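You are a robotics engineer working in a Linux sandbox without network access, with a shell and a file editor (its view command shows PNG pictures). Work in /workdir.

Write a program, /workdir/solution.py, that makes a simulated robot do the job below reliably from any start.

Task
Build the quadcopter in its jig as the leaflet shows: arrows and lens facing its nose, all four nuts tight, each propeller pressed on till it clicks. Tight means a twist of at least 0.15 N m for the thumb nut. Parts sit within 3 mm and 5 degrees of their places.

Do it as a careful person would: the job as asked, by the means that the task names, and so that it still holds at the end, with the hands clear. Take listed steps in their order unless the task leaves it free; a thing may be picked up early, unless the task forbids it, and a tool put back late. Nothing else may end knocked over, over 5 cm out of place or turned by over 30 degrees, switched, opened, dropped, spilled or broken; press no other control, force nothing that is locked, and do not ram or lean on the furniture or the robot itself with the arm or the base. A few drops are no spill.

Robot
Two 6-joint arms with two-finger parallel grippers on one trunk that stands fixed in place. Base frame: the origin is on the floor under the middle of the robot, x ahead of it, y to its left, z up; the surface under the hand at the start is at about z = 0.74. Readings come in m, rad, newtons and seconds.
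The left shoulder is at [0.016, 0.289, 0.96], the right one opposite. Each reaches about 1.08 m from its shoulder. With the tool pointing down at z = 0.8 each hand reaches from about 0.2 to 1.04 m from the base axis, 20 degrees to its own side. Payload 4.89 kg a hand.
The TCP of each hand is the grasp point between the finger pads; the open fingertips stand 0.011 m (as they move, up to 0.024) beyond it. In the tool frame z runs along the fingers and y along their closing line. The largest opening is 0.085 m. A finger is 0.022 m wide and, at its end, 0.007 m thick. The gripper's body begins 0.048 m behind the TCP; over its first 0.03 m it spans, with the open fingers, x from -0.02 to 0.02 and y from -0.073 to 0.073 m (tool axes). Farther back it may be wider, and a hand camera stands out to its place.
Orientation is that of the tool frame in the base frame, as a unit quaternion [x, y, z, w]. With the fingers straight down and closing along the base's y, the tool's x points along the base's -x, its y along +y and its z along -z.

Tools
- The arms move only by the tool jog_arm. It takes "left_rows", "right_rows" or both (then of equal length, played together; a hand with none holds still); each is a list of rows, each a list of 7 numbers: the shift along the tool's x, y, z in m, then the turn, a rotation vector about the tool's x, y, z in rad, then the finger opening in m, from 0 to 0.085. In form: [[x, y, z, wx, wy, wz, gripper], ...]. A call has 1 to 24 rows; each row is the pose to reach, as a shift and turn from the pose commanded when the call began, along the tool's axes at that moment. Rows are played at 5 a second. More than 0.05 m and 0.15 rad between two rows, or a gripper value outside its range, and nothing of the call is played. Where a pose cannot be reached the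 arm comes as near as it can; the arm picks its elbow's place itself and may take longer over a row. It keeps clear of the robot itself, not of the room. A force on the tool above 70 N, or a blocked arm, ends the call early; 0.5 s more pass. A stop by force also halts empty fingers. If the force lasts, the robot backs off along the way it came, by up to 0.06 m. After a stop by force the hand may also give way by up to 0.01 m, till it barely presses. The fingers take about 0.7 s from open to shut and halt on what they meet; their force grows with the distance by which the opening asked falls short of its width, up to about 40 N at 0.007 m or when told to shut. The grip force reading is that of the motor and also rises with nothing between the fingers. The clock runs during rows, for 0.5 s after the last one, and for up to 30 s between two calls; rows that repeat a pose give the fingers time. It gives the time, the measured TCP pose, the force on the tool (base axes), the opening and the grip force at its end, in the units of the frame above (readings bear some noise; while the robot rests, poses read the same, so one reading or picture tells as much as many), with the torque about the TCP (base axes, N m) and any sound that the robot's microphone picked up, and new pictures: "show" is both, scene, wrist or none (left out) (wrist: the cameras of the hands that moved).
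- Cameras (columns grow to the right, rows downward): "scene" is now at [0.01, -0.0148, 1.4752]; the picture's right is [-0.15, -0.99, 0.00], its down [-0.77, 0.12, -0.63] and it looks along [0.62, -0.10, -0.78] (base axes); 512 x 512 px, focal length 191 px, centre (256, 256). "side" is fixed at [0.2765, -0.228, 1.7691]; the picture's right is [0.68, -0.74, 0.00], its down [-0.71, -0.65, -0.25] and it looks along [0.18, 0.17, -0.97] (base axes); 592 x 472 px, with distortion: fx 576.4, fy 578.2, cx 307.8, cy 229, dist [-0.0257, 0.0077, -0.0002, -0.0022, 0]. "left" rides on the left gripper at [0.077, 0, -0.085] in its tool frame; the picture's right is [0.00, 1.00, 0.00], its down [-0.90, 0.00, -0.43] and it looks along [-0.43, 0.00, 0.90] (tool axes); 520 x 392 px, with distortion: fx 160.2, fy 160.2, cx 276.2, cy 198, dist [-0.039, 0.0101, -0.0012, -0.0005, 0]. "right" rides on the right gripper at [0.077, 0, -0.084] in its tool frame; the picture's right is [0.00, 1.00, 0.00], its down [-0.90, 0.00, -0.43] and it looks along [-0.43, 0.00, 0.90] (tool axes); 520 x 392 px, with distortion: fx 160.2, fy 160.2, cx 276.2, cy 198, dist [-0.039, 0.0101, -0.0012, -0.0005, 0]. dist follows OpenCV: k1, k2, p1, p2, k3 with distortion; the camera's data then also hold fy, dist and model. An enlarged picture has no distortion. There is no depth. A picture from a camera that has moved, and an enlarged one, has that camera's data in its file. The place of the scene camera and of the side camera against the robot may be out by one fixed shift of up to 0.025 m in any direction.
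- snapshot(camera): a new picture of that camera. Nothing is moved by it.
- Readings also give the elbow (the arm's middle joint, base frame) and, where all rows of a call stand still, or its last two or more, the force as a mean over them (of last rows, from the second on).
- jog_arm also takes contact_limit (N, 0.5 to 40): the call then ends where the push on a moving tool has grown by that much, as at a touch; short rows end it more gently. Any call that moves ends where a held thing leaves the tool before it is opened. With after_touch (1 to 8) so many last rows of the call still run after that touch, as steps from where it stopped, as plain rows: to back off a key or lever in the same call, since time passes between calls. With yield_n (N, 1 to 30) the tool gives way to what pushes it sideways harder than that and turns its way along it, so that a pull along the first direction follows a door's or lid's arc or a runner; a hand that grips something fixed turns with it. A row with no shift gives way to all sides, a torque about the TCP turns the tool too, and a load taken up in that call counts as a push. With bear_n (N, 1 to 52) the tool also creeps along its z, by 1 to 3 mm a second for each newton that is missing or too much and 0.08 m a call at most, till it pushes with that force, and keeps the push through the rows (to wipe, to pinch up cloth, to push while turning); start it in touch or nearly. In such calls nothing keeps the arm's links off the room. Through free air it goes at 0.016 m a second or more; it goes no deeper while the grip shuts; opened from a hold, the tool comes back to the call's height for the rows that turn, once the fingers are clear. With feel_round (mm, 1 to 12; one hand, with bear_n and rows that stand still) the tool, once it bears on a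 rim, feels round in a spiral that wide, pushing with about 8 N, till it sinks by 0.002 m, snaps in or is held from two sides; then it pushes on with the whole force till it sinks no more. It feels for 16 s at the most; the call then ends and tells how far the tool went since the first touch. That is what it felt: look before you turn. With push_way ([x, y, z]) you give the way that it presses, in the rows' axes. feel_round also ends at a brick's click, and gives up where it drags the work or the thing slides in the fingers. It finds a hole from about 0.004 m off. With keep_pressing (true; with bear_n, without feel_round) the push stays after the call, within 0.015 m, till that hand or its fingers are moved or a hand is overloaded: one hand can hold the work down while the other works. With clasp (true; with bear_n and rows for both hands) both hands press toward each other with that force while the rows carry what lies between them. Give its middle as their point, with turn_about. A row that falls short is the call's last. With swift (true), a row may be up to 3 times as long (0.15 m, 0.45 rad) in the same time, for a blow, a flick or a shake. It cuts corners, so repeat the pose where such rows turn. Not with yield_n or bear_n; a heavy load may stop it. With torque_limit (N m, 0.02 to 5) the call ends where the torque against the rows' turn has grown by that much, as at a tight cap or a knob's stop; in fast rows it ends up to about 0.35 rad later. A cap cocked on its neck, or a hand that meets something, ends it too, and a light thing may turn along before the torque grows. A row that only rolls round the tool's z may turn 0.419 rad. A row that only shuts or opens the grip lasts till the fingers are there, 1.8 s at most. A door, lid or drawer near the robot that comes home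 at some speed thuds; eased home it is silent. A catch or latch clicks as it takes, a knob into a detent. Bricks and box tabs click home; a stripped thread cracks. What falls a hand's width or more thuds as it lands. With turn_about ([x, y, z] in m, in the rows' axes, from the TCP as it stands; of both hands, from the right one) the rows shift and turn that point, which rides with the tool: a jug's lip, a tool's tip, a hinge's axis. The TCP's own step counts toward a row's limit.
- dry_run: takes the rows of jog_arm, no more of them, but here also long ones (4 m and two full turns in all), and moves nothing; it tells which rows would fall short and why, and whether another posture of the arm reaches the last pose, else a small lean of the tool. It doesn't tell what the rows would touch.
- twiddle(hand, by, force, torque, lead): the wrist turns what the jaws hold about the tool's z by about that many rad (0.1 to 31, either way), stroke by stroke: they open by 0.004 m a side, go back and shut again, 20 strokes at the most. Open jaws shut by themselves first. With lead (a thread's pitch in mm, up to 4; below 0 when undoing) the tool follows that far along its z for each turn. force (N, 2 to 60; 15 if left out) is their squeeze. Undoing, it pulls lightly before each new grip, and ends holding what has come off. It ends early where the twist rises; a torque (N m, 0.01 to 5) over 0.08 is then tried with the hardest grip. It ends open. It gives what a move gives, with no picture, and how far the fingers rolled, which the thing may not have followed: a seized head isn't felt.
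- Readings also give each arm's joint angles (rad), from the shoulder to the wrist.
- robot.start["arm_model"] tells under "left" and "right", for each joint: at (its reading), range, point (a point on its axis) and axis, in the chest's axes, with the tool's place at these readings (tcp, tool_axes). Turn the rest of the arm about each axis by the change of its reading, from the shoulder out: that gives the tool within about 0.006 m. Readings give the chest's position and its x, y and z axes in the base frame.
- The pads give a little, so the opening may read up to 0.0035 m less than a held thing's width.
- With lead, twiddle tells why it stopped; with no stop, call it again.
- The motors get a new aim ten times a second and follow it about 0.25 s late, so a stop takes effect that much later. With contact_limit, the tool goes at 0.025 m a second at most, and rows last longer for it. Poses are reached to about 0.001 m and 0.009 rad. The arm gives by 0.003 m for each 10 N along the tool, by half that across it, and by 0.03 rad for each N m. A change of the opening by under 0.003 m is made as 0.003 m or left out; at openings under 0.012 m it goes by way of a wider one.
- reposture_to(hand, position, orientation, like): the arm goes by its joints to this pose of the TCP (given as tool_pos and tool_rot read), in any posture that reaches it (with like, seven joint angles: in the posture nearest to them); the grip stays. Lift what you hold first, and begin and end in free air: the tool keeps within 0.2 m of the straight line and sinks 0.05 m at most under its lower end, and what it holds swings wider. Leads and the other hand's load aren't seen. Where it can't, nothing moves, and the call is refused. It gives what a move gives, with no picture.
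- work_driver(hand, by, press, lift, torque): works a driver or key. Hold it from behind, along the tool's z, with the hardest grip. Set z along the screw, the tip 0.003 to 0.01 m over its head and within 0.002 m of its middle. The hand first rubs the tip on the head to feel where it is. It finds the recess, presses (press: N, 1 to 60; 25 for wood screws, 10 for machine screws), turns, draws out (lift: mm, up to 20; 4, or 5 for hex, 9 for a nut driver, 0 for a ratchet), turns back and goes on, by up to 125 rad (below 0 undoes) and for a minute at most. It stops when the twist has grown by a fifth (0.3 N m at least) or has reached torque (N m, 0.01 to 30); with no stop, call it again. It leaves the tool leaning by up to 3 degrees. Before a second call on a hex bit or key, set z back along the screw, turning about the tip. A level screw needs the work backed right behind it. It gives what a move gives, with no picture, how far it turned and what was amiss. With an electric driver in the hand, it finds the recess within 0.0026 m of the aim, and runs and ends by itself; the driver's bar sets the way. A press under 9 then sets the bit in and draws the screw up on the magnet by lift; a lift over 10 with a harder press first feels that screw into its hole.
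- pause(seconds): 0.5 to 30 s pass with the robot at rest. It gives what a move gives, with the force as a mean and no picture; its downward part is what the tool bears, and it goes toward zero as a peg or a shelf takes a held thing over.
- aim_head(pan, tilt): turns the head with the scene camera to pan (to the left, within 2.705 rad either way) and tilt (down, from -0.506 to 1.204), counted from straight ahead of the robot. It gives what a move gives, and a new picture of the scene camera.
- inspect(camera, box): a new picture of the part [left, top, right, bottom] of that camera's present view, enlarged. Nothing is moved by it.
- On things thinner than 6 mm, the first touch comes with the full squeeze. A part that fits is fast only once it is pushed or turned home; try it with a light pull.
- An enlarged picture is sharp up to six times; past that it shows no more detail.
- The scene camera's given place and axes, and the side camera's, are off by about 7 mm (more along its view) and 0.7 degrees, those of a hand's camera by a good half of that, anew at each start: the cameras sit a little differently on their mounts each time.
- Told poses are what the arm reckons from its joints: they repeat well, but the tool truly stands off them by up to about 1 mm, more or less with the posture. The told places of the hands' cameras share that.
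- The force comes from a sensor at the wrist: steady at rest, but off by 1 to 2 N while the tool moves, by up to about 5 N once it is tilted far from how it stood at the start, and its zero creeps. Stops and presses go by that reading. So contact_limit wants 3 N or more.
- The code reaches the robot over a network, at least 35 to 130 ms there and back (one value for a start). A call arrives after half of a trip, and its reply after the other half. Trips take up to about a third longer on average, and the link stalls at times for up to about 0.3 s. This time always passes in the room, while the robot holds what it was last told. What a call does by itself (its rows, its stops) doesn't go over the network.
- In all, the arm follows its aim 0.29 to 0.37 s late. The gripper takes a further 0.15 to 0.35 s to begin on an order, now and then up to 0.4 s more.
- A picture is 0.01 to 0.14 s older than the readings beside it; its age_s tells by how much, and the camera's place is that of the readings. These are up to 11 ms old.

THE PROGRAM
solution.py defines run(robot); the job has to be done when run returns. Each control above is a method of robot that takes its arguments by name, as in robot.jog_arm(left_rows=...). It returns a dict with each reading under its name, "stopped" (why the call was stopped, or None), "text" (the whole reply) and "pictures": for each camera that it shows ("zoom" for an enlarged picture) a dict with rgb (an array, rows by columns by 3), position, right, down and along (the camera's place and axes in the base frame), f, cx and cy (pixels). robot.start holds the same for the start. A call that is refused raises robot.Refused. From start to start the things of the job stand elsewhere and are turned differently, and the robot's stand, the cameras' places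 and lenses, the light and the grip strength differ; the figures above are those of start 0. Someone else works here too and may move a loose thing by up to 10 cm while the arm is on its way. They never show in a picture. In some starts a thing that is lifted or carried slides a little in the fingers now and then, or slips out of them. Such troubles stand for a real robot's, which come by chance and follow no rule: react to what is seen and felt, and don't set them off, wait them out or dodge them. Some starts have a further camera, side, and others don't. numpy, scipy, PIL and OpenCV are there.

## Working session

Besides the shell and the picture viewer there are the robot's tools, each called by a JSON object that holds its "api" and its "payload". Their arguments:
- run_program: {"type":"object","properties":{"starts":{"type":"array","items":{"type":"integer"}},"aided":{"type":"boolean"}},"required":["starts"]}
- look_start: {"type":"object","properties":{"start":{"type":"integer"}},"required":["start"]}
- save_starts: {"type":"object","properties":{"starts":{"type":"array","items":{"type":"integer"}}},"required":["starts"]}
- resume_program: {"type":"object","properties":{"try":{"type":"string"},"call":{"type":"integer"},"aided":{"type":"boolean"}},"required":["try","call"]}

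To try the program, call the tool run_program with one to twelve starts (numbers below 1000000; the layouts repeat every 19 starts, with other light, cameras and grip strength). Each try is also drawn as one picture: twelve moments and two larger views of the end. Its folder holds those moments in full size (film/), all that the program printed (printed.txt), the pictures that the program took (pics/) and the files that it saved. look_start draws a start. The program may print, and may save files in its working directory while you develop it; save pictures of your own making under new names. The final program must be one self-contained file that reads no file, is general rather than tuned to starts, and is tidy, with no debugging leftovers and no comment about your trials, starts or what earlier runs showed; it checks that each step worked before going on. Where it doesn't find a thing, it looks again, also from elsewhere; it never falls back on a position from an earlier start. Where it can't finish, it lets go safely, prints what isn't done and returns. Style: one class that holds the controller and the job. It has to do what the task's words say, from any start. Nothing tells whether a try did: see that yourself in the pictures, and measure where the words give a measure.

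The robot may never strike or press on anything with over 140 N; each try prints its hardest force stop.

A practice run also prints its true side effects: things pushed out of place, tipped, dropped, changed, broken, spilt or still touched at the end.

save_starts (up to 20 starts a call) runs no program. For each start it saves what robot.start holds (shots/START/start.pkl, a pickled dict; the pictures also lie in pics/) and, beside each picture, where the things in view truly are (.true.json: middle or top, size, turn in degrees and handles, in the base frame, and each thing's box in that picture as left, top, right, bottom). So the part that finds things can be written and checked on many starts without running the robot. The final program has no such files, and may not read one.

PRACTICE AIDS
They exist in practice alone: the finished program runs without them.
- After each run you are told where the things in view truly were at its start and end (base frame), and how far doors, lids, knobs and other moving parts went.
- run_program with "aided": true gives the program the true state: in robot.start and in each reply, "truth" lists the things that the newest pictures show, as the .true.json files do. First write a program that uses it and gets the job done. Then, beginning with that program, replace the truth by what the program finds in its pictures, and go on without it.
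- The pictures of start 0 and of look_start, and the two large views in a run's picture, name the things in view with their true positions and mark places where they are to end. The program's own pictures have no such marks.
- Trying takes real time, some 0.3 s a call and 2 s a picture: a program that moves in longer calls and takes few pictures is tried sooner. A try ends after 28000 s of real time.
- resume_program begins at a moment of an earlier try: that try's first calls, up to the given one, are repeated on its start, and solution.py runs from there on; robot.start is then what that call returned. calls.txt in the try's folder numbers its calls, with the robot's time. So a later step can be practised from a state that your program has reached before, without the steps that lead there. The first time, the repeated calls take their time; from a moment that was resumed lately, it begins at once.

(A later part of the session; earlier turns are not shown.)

{"api": "run_program", "payload": {"starts": [153,155,156,158,159,163,164,166,169,170,183,188]}}

```text
start 153: the program ran to its end; ended at 1988 s after 870 calls; force stops 0; side effects: none; picture: runs/018_start153/film.png
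truly, at the start (base frame, m): motor arm middle [0.352, 0.231, 0.778], turned -90.0 degrees; spacer sleeve middle [0.292, 0.239, 0.752], turned 44.0 degrees; motor arm middle [0.404, 0.231, 0.778], turned -90.0 degrees; spacer sleeve middle [0.59, 0.144, 0.766], turned -21.0 degrees; motor arm middle [0.456, 0.231, 0.778], turned -90.0 degrees; spacer sleeve middle [0.553, -0.012, 0.766], turned -45.0 degrees; motor arm middle [0.508, 0.231, 0.778], turned -90.0 degrees; spacer sleeve middle [0.605, -0.141, 0.766], turned -69.0 degrees; speed controller middle [0.531, -0.395, 0.754], turned -138.0 degrees; flight controller middle [0.607, -0.074, 0.762], turned -77.0 degrees; flight camera middle [0.672, 0.056, 0.753], turned -58.0 degrees; top plate middle [0.555, -0.3, 0.767], turned -90.0 degrees; thumb nut middle [0.29, -0.279, 0.75], turned -89.0 degrees; push-on propeller middle [0.342, -0.276, 0.77], turned -90.0 degrees; thumb nut middle [0.379, 0.031, 0.761], turned 135.0 degrees; push-on propeller middle [0.382, -0.276, 0.77], turned -90.0 degrees
truly, at the end (base frame, m): motor arm middle [0.399, 0.043, 0.784], turned 135.0 degrees; spacer sleeve middle [0.432, -0.046, 0.786], turned 48.0 degrees; motor arm middle [0.398, -0.081, 0.784], turned -135.0 degrees; spacer sleeve middle [0.486, -0.047, 0.786], turned -22.0 degrees; motor arm middle [0.522, -0.082, 0.784], turned -45.0 degrees; spacer sleeve middle [0.487, 0.007, 0.786], turned -29.0 degrees; motor arm middle [0.522, 0.042, 0.784], turned 46.0 degrees; spacer sleeve middle [0.433, 0.008, 0.786], turned -98.0 degrees; speed controller middle [0.46, -0.02, 0.774], turned -91.0 degrees; flight controller middle [0.46, -0.02, 0.784], turned -91.0 degrees; flight camera middle [0.52, -0.021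, 0.78], turned -91.0 degrees; top plate middle [0.46, -0.02, 0.804], turned -90.0 degrees; thumb nut middle [0.487, -0.047, 0.808], turned -137.0 degrees; push-on propeller middle [0.369, 0.073, 0.802], turned -45.0 degrees; thumb nut middle [0.433, -0.046, 0.808], turned 146.0 degrees; push-on propeller middle [0.368, -0.111, 0.802], turned -135.0 degrees
Setback: the speed controller slipped out of the fingers
The quadcopter is built.

start 155: the program ran to its end; ended at 1872 s after 793 calls; force stops 0; side effects: none; picture: runs/018_start155/film.png
truly, at the start (base frame, m): motor arm middle [0.402, 0.181, 0.778], turned -90.0 degrees; spacer sleeve middle [0.563, 0.287, 0.752], turned -28.0 degrees; motor arm middle [0.454, 0.181, 0.778], turned -90.0 degrees; spacer sleeve middle [0.683, 0.201, 0.746], turned -97.0 degrees; motor arm middle [0.506, 0.181, 0.778], turned -90.0 degrees; spacer sleeve middle [0.6, -0.109, 0.766], turned -83.0 degrees; motor arm middle [0.558, 0.181, 0.778], turned -90.0 degrees; spacer sleeve middle [0.674, -0.173, 0.752], turned 62.0 degrees; speed controller middle [0.582, -0.27, 0.761], turned -92.0 degrees; flight controller middle [0.697, -0.356, 0.748], turned -119.0 degrees; flight camera middle [0.604, 0.059, 0.767], turned -153.0 degrees; top plate middle [0.605, -0.35, 0.767], turned -90.0 degrees; thumb nut middle [0.437, -0.181, 0.761], turned 73.0 degrees; push-on propeller middle [0.392, -0.326, 0.77], turned -90.0 degrees; thumb nut middle [0.372, -0.176, 0.761], turned -38.0 degrees; push-on propeller middle [0.432, -0.326, 0.77], turned -90.0 degrees
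truly, at the end (base frame, m): motor arm middle [0.449, -0.008, 0.784], turned 135.0 degrees; spacer sleeve middle [0.537, -0.097, 0.786], turned -54.0 degrees; motor arm middle [0.449, -0.131, 0.784], turned -134.0 degrees; spacer sleeve middle [0.538, -0.042, 0.786], turned -64.0 degrees; motor arm middle [0.572, -0.008, 0.784], turned 46.0 degrees; spacer sleeve middle [0.483, -0.096, 0.786], turned -83.0 degrees; motor arm middle [0.573, -0.132, 0.784], turned -45.0 degrees; spacer sleeve middle [0.483, -0.042, 0.786], turned 40.0 degrees; speed controller middle [0.51, -0.069, 0.774], turned -91.0 degrees; flight controller middle [0.51, -0.07, 0.784], turned -91.0 degrees; flight camera middle [0.57, -0.07, 0.78], turned -91.0 degrees; top plate middle [0.511, -0.07, 0.804], turned -90.0 degrees; thumb nut middle [0.537, -0.097, 0.808], turned 38.0 degrees; push-on propeller middle [0.419, 0.022, 0.802], turned -45.0 degrees; thumb nut middle [0.484, -0.042, 0.808], turned -80.0 degrees; push-on propeller middle [0.419, -0.162, 0.802], turned -135.0 degrees
Setback: the thumb nut is no longer where it was
The quadcopter is built.

start 156: the program ran to its end; ended at 1863 s after 806 calls; force stops 0; side effects: none; picture: runs/018_start156/film.png
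truly, at the start (base frame, m): motor arm middle [0.352, 0.131, 0.778], turned -90.0 degrees; spacer sleeve middle [0.602, 0.248, 0.752], turned -26.0 degrees; motor arm middle [0.404, 0.131, 0.778], turned -90.0 degrees; spacer sleeve middle [0.611, -0.021, 0.766], turned 175.0 degrees; motor arm middle [0.456, 0.131, 0.778], turned -90.0 degrees; spacer sleeve middle [0.573, 0.003, 0.766], turned -142.0 degrees; motor arm middle [0.508, 0.131, 0.778], turned -90.0 degrees; spacer sleeve middle [0.63, -0.258, 0.752], turned 17.0 degrees; speed controller middle [0.5, -0.255, 0.761], turned 97.0 degrees; flight controller middle [0.613, -0.185, 0.762], turned 130.0 degrees; flight camera middle [0.665, 0.155, 0.753], turned -23.0 degrees; top plate middle [0.555, -0.4, 0.767], turned -90.0 degrees; thumb nut middle [0.379, -0.165, 0.761], turned 36.0 degrees; push-on propeller middle [0.342, -0.376, 0.77], turned -90.0 degrees; thumb nut middle [0.357, 0.002, 0.761], turned 168.0 degrees; push-on propeller middle [0.382, -0.376, 0.77], turned -90.0 degrees
truly, at the end (base frame, m): motor arm middle [0.399, -0.057, 0.784], turned 135.0 degrees; spacer sleeve middle [0.434, -0.147, 0.786], turned -55.0 degrees; motor arm middle [0.399, -0.181, 0.784], turned -135.0 degrees; spacer sleeve middle [0.488, -0.147, 0.786], turned 174.0 degrees; motor arm middle [0.522, -0.182, 0.784], turned -45.0 degrees; spacer sleeve middle [0.488, -0.093, 0.786], turned 173.0 degrees; motor arm middle [0.523, -0.058, 0.784], turned 44.0 degrees; spacer sleeve middle [0.434, -0.093, 0.786], turned -1.0 degrees; speed controller middle [0.46, -0.12, 0.774], turned -90.0 degrees; flight controller middle [0.46, -0.12, 0.784], turned -90.0 degrees; flight camera middle [0.521, -0.119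, 0.78], turned -90.0 degrees; top plate middle [0.461, -0.12, 0.804], turned -90.0 degrees; thumb nut middle [0.488, -0.147, 0.808], turned 2.0 degrees; push-on propeller middle [0.369, -0.027, 0.802], turned -45.0 degrees; thumb nut middle [0.434, -0.146, 0.808], turned 111.0 degrees; push-on propeller middle [0.369, -0.211, 0.802], turned 45.0 degrees
The quadcopter is built.

start 158: the program ran to its end; ended at 1844 s after 795 calls; force stops 0; side effects: none; picture: runs/018_start158/film.png
truly, at the start (base frame, m): motor arm middle [0.402, 0.231, 0.778], turned -90.0 degrees; spacer sleeve middle [0.342, 0.151, 0.752], turned -46.0 degrees; motor arm middle [0.454, 0.231, 0.778], turned -90.0 degrees; spacer sleeve middle [0.603, 0.127, 0.766], turned -97.0 degrees; motor arm middle [0.506, 0.231, 0.778], turned -90.0 degrees; spacer sleeve middle [0.639, 0.242, 0.766], turned -151.0 degrees; motor arm middle [0.558, 0.231, 0.778], turned -90.0 degrees; spacer sleeve middle [0.592, 0.265, 0.766], turned -90.0 degrees; speed controller middle [0.381, -0.158, 0.761], turned -139.0 degrees; flight controller middle [0.645, 0.019, 0.762], turned -177.0 degrees; flight camera middle [0.659, -0.103, 0.767], turned 21.0 degrees; top plate middle [0.605, -0.3, 0.767], turned -90.0 degrees; thumb nut middle [0.326, 0.015, 0.747], turned -175.0 degrees; push-on propeller middle [0.392, -0.276, 0.77], turned -90.0 degrees; thumb nut middle [0.551, 0.142, 0.761], turned 53.0 degrees; push-on propeller middle [0.432, -0.276, 0.77], turned -90.0 degrees
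truly, at the end (base frame, m): motor arm middle [0.449, 0.042, 0.784], turned 135.0 degrees; spacer sleeve middle [0.537, -0.047, 0.786], turned -46.0 degrees; motor arm middle [0.447, -0.081, 0.784], turned -136.0 degrees; spacer sleeve middle [0.537, 0.007, 0.786], turned -67.0 degrees; motor arm middle [0.572, 0.041, 0.784], turned 45.0 degrees; spacer sleeve middle [0.483, -0.047, 0.786], turned -125.0 degrees; motor arm middle [0.572, -0.082, 0.784], turned -44.0 degrees; spacer sleeve middle [0.484, 0.007, 0.786], turned -141.0 degrees; speed controller middle [0.51, -0.02, 0.774], turned -90.0 degrees; flight controller middle [0.51, -0.02, 0.784], turned -90.0 degrees; flight camera middle [0.57, -0.021, 0.78], turned -91.0 degrees; top plate middle [0.51, -0.019, 0.804], turned -90.0 degrees; thumb nut middle [0.537, -0.047, 0.808], turned 135.0 degrees; push-on propeller middle [0.419, 0.072, 0.802], turned -45.0 degrees; thumb nut middle [0.484, 0.007, 0.808], turned 13.0 degrees; push-on propeller middle [0.417, -0.111, 0.802], turned -135.0 degrees
Setback: the sleeve is no longer where it was
The quadcopter is built.

start 159: the program ran to its end; ended at 1913 s after 849 calls; force stops 0; side effects: none; picture: runs/018_start159/film.png
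truly, at the start (base frame, m): motor arm middle [0.352, 0.281, 0.778], turned -90.0 degrees; spacer sleeve middle [0.439, 0.361, 0.766], turned 6.0 degrees; motor arm middle [0.404, 0.281, 0.778], turned -90.0 degrees; spacer sleeve middle [0.605, 0.264, 0.766], turned 76.0 degrees; motor arm middle [0.456, 0.281, 0.778], turned -90.0 degrees; spacer sleeve middle [0.541, 0.144, 0.766], turned 149.0 degrees; motor arm middle [0.508, 0.281, 0.778], turned -90.0 degrees; spacer sleeve middle [0.602, 0.202, 0.766], turned -12.0 degrees; speed controller middle [0.403, -0.069, 0.761], turned 144.0 degrees; flight controller middle [0.644, -0.266, 0.748], turned -56.0 degrees; flight camera middle [0.64, -0.003, 0.752], turned -63.0 degrees; top plate middle [0.555, -0.25, 0.767], turned -90.0 degrees; thumb nut middle [0.381, 0.06, 0.761], turned 131.0 degrees; push-on propeller middle [0.342, -0.226, 0.77], turned -90.0 degrees; thumb nut middle [0.456, 0.196, 0.761], turned -74.0 degrees; push-on propeller middle [0.382, -0.226, 0.77], turned -90.0 degrees
truly, at the end (base frame, m): motor arm middle [0.398, 0.092, 0.784], turned 136.0 degrees; spacer sleeve middle [0.433, 0.057, 0.786], turned -7.0 degrees; motor arm middle [0.399, -0.031, 0.784], turned -134.0 degrees; spacer sleeve middle [0.433, 0.003, 0.786], turned 97.0 degrees; motor arm middle [0.522, -0.031, 0.784], turned -45.0 degrees; spacer sleeve middle [0.487, 0.057, 0.786], turned 139.0 degrees; motor arm middle [0.522, 0.092, 0.784], turned 45.0 degrees; spacer sleeve middle [0.487, 0.003, 0.786], turned -13.0 degrees; speed controller middle [0.46, 0.031, 0.774], turned -90.0 degrees; flight controller middle [0.46, 0.031, 0.784], turned -90.0 degrees; flight camera middle [0.52, 0.03, 0.78],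 turned -90.0 degrees; top plate middle [0.46, 0.03, 0.804], turned -90.0 degrees; thumb nut middle [0.487, 0.057, 0.808], turned 96.0 degrees; push-on propeller middle [0.368, 0.122, 0.802], turned -45.0 degrees; thumb nut middle [0.433, 0.058, 0.808], turned -98.0 degrees; push-on propeller middle [0.369, -0.062, 0.802], turned -136.0 degrees
Setback: the speed controller slipped out of the fingers
The quadcopter is built.

start 163: the program ran to its end; ended at 2052 s after 835 calls; force stops 0; side effects: none; picture: runs/018_start163/film.png
truly, at the start (base frame, m): motor arm middle [0.402, 0.281, 0.778], turned -90.0 degrees; spacer sleeve middle [0.357, 0.24, 0.766], turned 64.0 degrees; motor arm middle [0.454, 0.281, 0.778], turned -90.0 degrees; spacer sleeve middle [0.644, 0.148, 0.766], turned -144.0 degrees; motor arm middle [0.506, 0.281, 0.778], turned -90.0 degrees; spacer sleeve middle [0.641, 0.328, 0.766], turned -16.0 degrees; motor arm middle [0.558, 0.281, 0.778], turned -90.0 degrees; spacer sleeve middle [0.682, 0.072, 0.752], turned -97.0 degrees; speed controller middle [0.459, 0.152, 0.761], turned -165.0 degrees; flight controller middle [0.653, -0.115, 0.762], turned 116.0 degrees; flight camera middle [0.702, -0.034, 0.752], turned -86.0 degrees; top plate middle [0.605, -0.25, 0.767], turned -90.0 degrees; thumb nut middle [0.54, -0.117, 0.761], turned 4.0 degrees; push-on propeller middle [0.392, -0.226, 0.77], turned -90.0 degrees; thumb nut middle [0.333, -0.198, 0.747], turned -94.0 degrees; push-on propeller middle [0.432, -0.226, 0.77], turned -90.0 degrees
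truly, at the end (base frame, m): motor arm middle [0.449, 0.092, 0.784], turned 136.0 degrees; spacer sleeve middle [0.483, 0.003, 0.786], turned 100.0 degrees; motor arm middle [0.448, -0.031, 0.784], turned -135.0 degrees; spacer sleeve middle [0.538, 0.057, 0.786], turned -130.0 degrees; motor arm middle [0.572, -0.032, 0.784], turned -44.0 degrees; spacer sleeve middle [0.483, 0.058, 0.786], turned -30.0 degrees; motor arm middle [0.572, 0.092, 0.784], turned 46.0 degrees; spacer sleeve middle [0.536, 0.002, 0.786], turned -97.0 degrees; speed controller middle [0.51, 0.03, 0.774], turned -91.0 degrees; flight controller middle [0.51, 0.03, 0.784], turned -91.0 degrees; flight camera middle [0.57, 0.029, 0.78], turned -91.0 degrees; top plate middle [0.511, 0.03, 0.804], turned -91.0 degrees; thumb nut middle [0.538, 0.057, 0.808], turned -31.0 degrees; push-on propeller middle [0.418, 0.121, 0.802], turned -45.0 degrees; thumb nut middle [0.483, 0.003, 0.808], turned -130.0 degrees; push-on propeller middle [0.419, -0.062, 0.802], turned -136.0 degrees
The quadcopter is built.

start 164: the program ran to its end; ended at 2868 s after 1474 calls; force stops 0; side effects: none; picture: runs/018_start164/film.png
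truly, at the start (base frame, m): motor arm middle [0.302, 0.131, 0.778], turned -90.0 degrees; spacer sleeve middle [0.578, 0.183, 0.746], turned -91.0 degrees; motor arm middle [0.354, 0.131, 0.778], turned -90.0 degrees; spacer sleeve middle [0.549, -0.023, 0.766], turned 36.0 degrees; motor arm middle [0.406, 0.131, 0.778], turned -90.0 degrees; spacer sleeve middle [0.577, -0.056, 0.752], turned 25.0 degrees; motor arm middle [0.458, 0.131, 0.778], turned -90.0 degrees; spacer sleeve middle [0.501, 0.042, 0.766], turned -48.0 degrees; speed controller middle [0.441, -0.247, 0.761], turned -96.0 degrees; flight controller middle [0.577, -0.301, 0.756], turned -66.0 degrees; flight camera middle [0.529, -0.185, 0.767], turned -1.0 degrees; top plate middle [0.505, -0.4, 0.767], turned -90.0 degrees; thumb nut middle [0.283, 0.03, 0.761], turned 134.0 degrees; push-on propeller middle [0.292, -0.376, 0.77], turned -90.0 degrees; thumb nut middle [0.245, -0.311, 0.749], turned -127.0 degrees; push-on propeller middle [0.332, -0.376, 0.77], turned -90.0 degrees
truly, at the end (base frame, m): motor arm middle [0.348, -0.058, 0.784], turned 135.0 degrees; spacer sleeve middle [0.383, -0.092, 0.786], turned 21.0 degrees; motor arm middle [0.348, -0.181, 0.784], turned -135.0 degrees; spacer sleeve middle [0.436, -0.092, 0.786], turned 36.0 degrees; motor arm middle [0.471, -0.182, 0.784], turned -45.0 degrees; spacer sleeve middle [0.436, -0.147, 0.786], turned -20.0 degrees; motor arm middle [0.472, -0.058, 0.784], turned 44.0 degrees; spacer sleeve middle [0.382, -0.147, 0.786], turned -35.0 degrees; speed controller middle [0.409, -0.119, 0.774], turned -91.0 degrees; flight controller middle [0.409, -0.12, 0.784], turned -90.0 degrees; flight camera middle [0.47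, -0.12, 0.78], turned -90.0 degrees; top plate middle [0.41, -0.119, 0.804], turned -90.0 degrees; thumb nut middle [0.437, -0.093, 0.808], turned 52.0 degrees; push-on propeller middle [0.501, -0.212, 0.802], turned -44.0 degrees; thumb nut middle [0.383, -0.092, 0.808], turned 179.0 degrees; push-on propeller middle [0.502, -0.028, 0.802], turned 44.0 degrees
Setback: the sleeve was not gripped squarely
Setback: the sleeve was not gripped squarely
Setback: the sleeve was not gripped squarely
Setback: the sleeve slipped out of the fingers
Setback: the fingers met something beside the part
Setback: the fingers met something beside the part
Setback: the fingers met something beside the part
Setback: the fingers met something beside the part
Setback: the fingers met something beside the part
Setback: the fingers met something beside the part
Setback: the fingers met something beside the part
Setback: the fingers met something beside the part
Setback: the fingers met something beside the part
Setback: the fingers met something beside the part
Setback: the fingers met something beside the part
Setback: the fingers met something beside the part
Setback: stopped in row 2 (right hand): the held thing left the tool; the commanded pose is now the measured one
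The quadcopter is built.

start 166: the program ran to its end; ended at 1803 s after 774 calls; force stops 0; side effects: none; picture: runs/018_start166/film.png
truly, at the start (base frame, m): motor arm middle [0.352, 0.281, 0.778], turned -90.0 degrees; spacer sleeve middle [0.582, 0.362, 0.766], turned -153.0 degrees; motor arm middle [0.404, 0.281, 0.778], turned -90.0 degrees; spacer sleeve middle [0.541, 0.152, 0.766], turned 111.0 degrees; motor arm middle [0.456, 0.281, 0.778], turned -90.0 degrees; spacer sleeve middle [0.628, 0.337, 0.746], turned -88.0 degrees; motor arm middle [0.508, 0.281, 0.778], turned -90.0 degrees; spacer sleeve middle [0.604, 0.261, 0.766], turned 94.0 degrees; speed controller middle [0.433, 0.126, 0.761], turned -136.0 degrees; flight controller middle [0.639, -0.22, 0.752], turned 68.0 degrees; flight camera middle [0.585, -0.024, 0.767], turned -15.0 degrees; top plate middle [0.555, -0.25, 0.767], turned -90.0 degrees; thumb nut middle [0.279, -0.089, 0.747], turned -30.0 degrees; push-on propeller middle [0.342, -0.226, 0.77], turned -90.0 degrees; thumb nut middle [0.498, -0.137, 0.761], turned 129.0 degrees; push-on propeller middle [0.382, -0.226, 0.77], turned -90.0 degrees
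truly, at the end (base frame, m): motor arm middle [0.398, 0.092, 0.784], turned 136.0 degrees; spacer sleeve middle [0.433, 0.058, 0.786], turned 146.0 degrees; motor arm middle [0.399, -0.032, 0.784], turned -135.0 degrees; spacer sleeve middle [0.487, 0.057, 0.786], turned 116.0 degrees; motor arm middle [0.522, 0.093, 0.784], turned 46.0 degrees; spacer sleeve middle [0.433, 0.003, 0.786], turned -84.0 degrees; motor arm middle [0.522, -0.031, 0.784], turned -44.0 degrees; spacer sleeve middle [0.487, 0.003, 0.786], turned 96.0 degrees; speed controller middle [0.46, 0.03, 0.774], turned -91.0 degrees; flight controller middle [0.46, 0.03, 0.784], turned -91.0 degrees; flight camera middle [0.521, 0.03, 0.78], turned -90.0 degrees; top plate middle [0.461, 0.03, 0.804], turned -90.0 degrees; thumb nut middle [0.487, 0.003, 0.808], turned -51.0 degrees; push-on propeller middle [0.368, 0.122, 0.802], turned -45.0 degrees; thumb nut middle [0.488, 0.057, 0.808], turned 95.0 degrees; push-on propeller middle [0.369, -0.062, 0.802], turned -135.0 degrees
The quadcopter is built.

start 169: the program ran to its end; ended at 2172 s after 963 calls; force stops 0; side effects: none; picture: runs/018_start169/film.png
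truly, at the start (base frame, m): motor arm middle [0.352, 0.331, 0.778], turned -90.0 degrees; spacer sleeve middle [0.609, 0.412, 0.766], turned -108.0 degrees; motor arm middle [0.404, 0.331, 0.778], turned -90.0 degrees; spacer sleeve middle [0.632, 0.143, 0.746], turned -89.0 degrees; motor arm middle [0.456, 0.331, 0.778], turned -90.0 degrees; spacer sleeve middle [0.597, 0.217, 0.766], turned -12.0 degrees; motor arm middle [0.508, 0.331, 0.778], turned -90.0 degrees; spacer sleeve middle [0.671, 0.324, 0.752], turned 13.0 degrees; speed controller middle [0.489, -0.046, 0.761], turned -153.0 degrees; flight controller middle [0.613, 0.074, 0.756], turned 87.0 degrees; flight camera middle [0.67, -0.048, 0.753], turned -56.0 degrees; top plate middle [0.555, -0.2, 0.767], turned -90.0 degrees; thumb nut middle [0.288, 0.17, 0.747], turned -118.0 degrees; push-on propeller middle [0.342, -0.176, 0.77], turned -90.0 degrees; thumb nut middle [0.294, -0.082, 0.747], turned -138.0 degrees; push-on propeller middle [0.382, -0.176, 0.77], turned -90.0 degrees
truly, at the end (base frame, m): motor arm middle [0.399, 0.142, 0.784], turned 136.0 degrees; spacer sleeve middle [0.433, 0.108, 0.786], turned -142.0 degrees; motor arm middle [0.399, 0.019, 0.784], turned -135.0 degrees; spacer sleeve middle [0.488, 0.107, 0.786], turned -172.0 degrees; motor arm middle [0.522, 0.142, 0.784], turned 45.0 degrees; spacer sleeve middle [0.487, 0.053, 0.786], turned -9.0 degrees; motor arm middle [0.522, 0.019, 0.784], turned -45.0 degrees; spacer sleeve middle [0.433, 0.054, 0.786], turned 1.0 degrees; speed controller middle [0.46, 0.081, 0.774], turned -90.0 degrees; flight controller middle [0.46, 0.08, 0.784], turned -90.0 degrees; flight camera middle [0.521, 0.08, 0.78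], turned -90.0 degrees; top plate middle [0.461, 0.08, 0.804], turned -90.0 degrees; thumb nut middle [0.434, 0.108, 0.808], turned -154.0 degrees; push-on propeller middle [0.368, 0.172, 0.802], turned -45.0 degrees; thumb nut middle [0.487, 0.054, 0.808], turned -176.0 degrees; push-on propeller middle [0.368, -0.011, 0.802], turned -135.0 degrees
Setback: the motor arm slipped out of the fingers
The quadcopter is built.

start 170: the program ran to its end; ended at 1845 s after 804 calls; force stops 0; side effects: none; picture: runs/018_start170/film.png
truly, at the start (base frame, m): motor arm middle [0.352, 0.231, 0.778], turned -90.0 degrees; spacer sleeve middle [0.557, 0.338, 0.752], turned -32.0 degrees; motor arm middle [0.404, 0.231, 0.778], turned -90.0 degrees; spacer sleeve middle [0.63, 0.092, 0.752], turned -130.0 degrees; motor arm middle [0.456, 0.231, 0.778], turned -90.0 degrees; spacer sleeve middle [0.575, 0.055, 0.766], turned 136.0 degrees; motor arm middle [0.508, 0.231, 0.778], turned -90.0 degrees; spacer sleeve middle [0.623, 0.054, 0.752], turned -16.0 degrees; speed controller middle [0.331, -0.033, 0.761], turned -29.0 degrees; flight controller middle [0.562, 0.111, 0.762], turned -74.0 degrees; flight camera middle [0.637, -0.027, 0.752], turned -135.0 degrees; top plate middle [0.555, -0.3, 0.767], turned -90.0 degrees; thumb nut middle [0.293, -0.289, 0.747], turned 121.0 degrees; push-on propeller middle [0.342, -0.276, 0.77], turned -90.0 degrees; thumb nut middle [0.386, -0.129, 0.761], turned -143.0 degrees; push-on propeller middle [0.382, -0.276, 0.77], turned -90.0 degrees
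truly, at the end (base frame, m): motor arm middle [0.398, 0.041, 0.784], turned 136.0 degrees; spacer sleeve middle [0.433, 0.008, 0.786], turned -49.0 degrees; motor arm middle [0.399, -0.082, 0.784], turned -134.0 degrees; spacer sleeve middle [0.433, -0.047, 0.786], turned -101.0 degrees; motor arm middle [0.522, -0.082, 0.784], turned -45.0 degrees; spacer sleeve middle [0.487, 0.007, 0.786], turned -159.0 degrees; motor arm middle [0.522, 0.042, 0.784], turned 45.0 degrees; spacer sleeve middle [0.487, -0.047, 0.786], turned -111.0 degrees; speed controller middle [0.46, -0.02, 0.774], turned -90.0 degrees; flight controller middle [0.46, -0.02, 0.784], turned -90.0 degrees; flight camera middle [0.52, -0.02, 0.78], turned -90.0 degrees; top plate middle [0.46, -0.02, 0.804], turned -90.0 degrees; thumb nut middle [0.433, 0.007, 0.808], turned 73.0 degrees; push-on propeller middle [0.367, 0.071, 0.802], turned -45.0 degrees; thumb nut middle [0.487, -0.047, 0.808], turned -178.0 degrees; push-on propeller middle [0.369, -0.112, 0.802], turned -136.0 degrees
The quadcopter is built.

start 183: the program ran to its end; ended at 1985 s after 873 calls; force stops 0; side effects: none; picture: runs/018_start183/film.png
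truly, at the start (base frame, m): motor arm middle [0.302, 0.131, 0.778], turned -90.0 degrees; spacer sleeve middle [0.578, 0.183, 0.746], turned -91.0 degrees; motor arm middle [0.354, 0.131, 0.778], turned -90.0 degrees; spacer sleeve middle [0.549, -0.023, 0.766], turned 36.0 degrees; motor arm middle [0.406, 0.131, 0.778], turned -90.0 degrees; spacer sleeve middle [0.577, -0.056, 0.752], turned 25.0 degrees; motor arm middle [0.458, 0.131, 0.778], turned -90.0 degrees; spacer sleeve middle [0.501, 0.042, 0.766], turned -48.0 degrees; speed controller middle [0.441, -0.247, 0.761], turned -96.0 degrees; flight controller middle [0.577, -0.301, 0.756], turned -66.0 degrees; flight camera middle [0.529, -0.185, 0.767], turned -1.0 degrees; top plate middle [0.505, -0.4, 0.767], turned -90.0 degrees; thumb nut middle [0.283, 0.03, 0.761], turned 134.0 degrees; push-on propeller middle [0.292, -0.376, 0.77], turned -90.0 degrees; thumb nut middle [0.245, -0.311, 0.749], turned -127.0 degrees; push-on propeller middle [0.332, -0.376, 0.77], turned -90.0 degrees
truly, at the end (base frame, m): motor arm middle [0.348, -0.058, 0.784], turned 136.0 degrees; spacer sleeve middle [0.383, -0.093, 0.786], turned 1.0 degrees; motor arm middle [0.349, -0.182, 0.784], turned -134.0 degrees; spacer sleeve middle [0.437, -0.092, 0.786], turned 36.0 degrees; motor arm middle [0.473, -0.181, 0.784], turned -44.0 degrees; spacer sleeve middle [0.437, -0.146, 0.786], turned -22.0 degrees; motor arm middle [0.472, -0.058, 0.784], turned 45.0 degrees; spacer sleeve middle [0.384, -0.146, 0.786], turned -47.0 degrees; speed controller middle [0.41, -0.119, 0.774], turned -90.0 degrees; flight controller middle [0.41, -0.12, 0.784], turned -90.0 degrees; flight camera middle [0.47, -0.12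, 0.78], turned -90.0 degrees; top plate middle [0.411, -0.12, 0.804], turned -90.0 degrees; thumb nut middle [0.437, -0.093, 0.808], turned 69.0 degrees; push-on propeller middle [0.318, -0.029, 0.802], turned 135.0 degrees; thumb nut middle [0.383, -0.147, 0.808], turned -4.0 degrees; push-on propeller middle [0.32, -0.212, 0.802], turned 45.0 degrees
The quadcopter is built.

start 188: the program ran to its end; ended at 2078 s after 926 calls; force stops 0; side effects: none; picture: runs/018_start188/film.png
truly, at the start (base frame, m): motor arm middle [0.352, 0.331, 0.778], turned -90.0 degrees; spacer sleeve middle [0.609, 0.412, 0.766], turned -108.0 degrees; motor arm middle [0.404, 0.331, 0.778], turned -90.0 degrees; spacer sleeve middle [0.632, 0.142, 0.746], turned -89.0 degrees; motor arm middle [0.456, 0.331, 0.778], turned -90.0 degrees; spacer sleeve middle [0.597, 0.217, 0.766], turned -12.0 degrees; motor arm middle [0.508, 0.331, 0.778], turned -90.0 degrees; spacer sleeve middle [0.671, 0.324, 0.752], turned 13.0 degrees; speed controller middle [0.489, -0.046, 0.761], turned -153.0 degrees; flight controller middle [0.613, 0.074, 0.756], turned 87.0 degrees; flight camera middle [0.67, -0.048, 0.753], turned -56.0 degrees; top plate middle [0.555, -0.2, 0.767], turned -90.0 degrees; thumb nut middle [0.288, 0.17, 0.747], turned -118.0 degrees; push-on propeller middle [0.342, -0.176, 0.77], turned -90.0 degrees; thumb nut middle [0.294, -0.082, 0.747], turned -138.0 degrees; push-on propeller middle [0.382, -0.176, 0.77], turned -90.0 degrees
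truly, at the end (base frame, m): motor arm middle [0.398, 0.142, 0.784], turned 135.0 degrees; spacer sleeve middle [0.433, 0.107, 0.786], turned -141.0 degrees; motor arm middle [0.399, 0.019, 0.784], turned -134.0 degrees; spacer sleeve middle [0.487, 0.108, 0.786], turned 128.0 degrees; motor arm middle [0.522, 0.018, 0.784], turned -45.0 degrees; spacer sleeve middle [0.487, 0.053, 0.786], turned -11.0 degrees; motor arm middle [0.522, 0.142, 0.784], turned 46.0 degrees; spacer sleeve middle [0.433, 0.053, 0.786], turned 27.0 degrees; speed controller middle [0.46, 0.081, 0.774], turned -90.0 degrees; flight controller middle [0.46, 0.08, 0.784], turned -90.0 degrees; flight camera middle [0.521, 0.08, 0.78], turned -90.0 degrees; top plate middle [0.461, 0.08, 0.804], turned -90.0 degrees; thumb nut middle [0.433, 0.107, 0.808], turned -158.0 degrees; push-on propeller middle [0.368, 0.172, 0.802], turned -44.0 degrees; thumb nut middle [0.487, 0.053, 0.808], turned -175.0 degrees; push-on propeller middle [0.369, -0.012, 0.802], turned -135.0 degrees
Setback: the camera is no longer where it was
The quadcopter is built.
```

```bash
cd /workdir && ls && wc -l src/*.py
```

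```text
build.sh
dev
old
pics
runs
shots
solution.py
src
start0
view
   327 src/a_geom.py
   281 src/b_vision.py
   304 src/c_kit.py
   358 src/d_bench.py
   849 src/e_job.py
  2119 total
```

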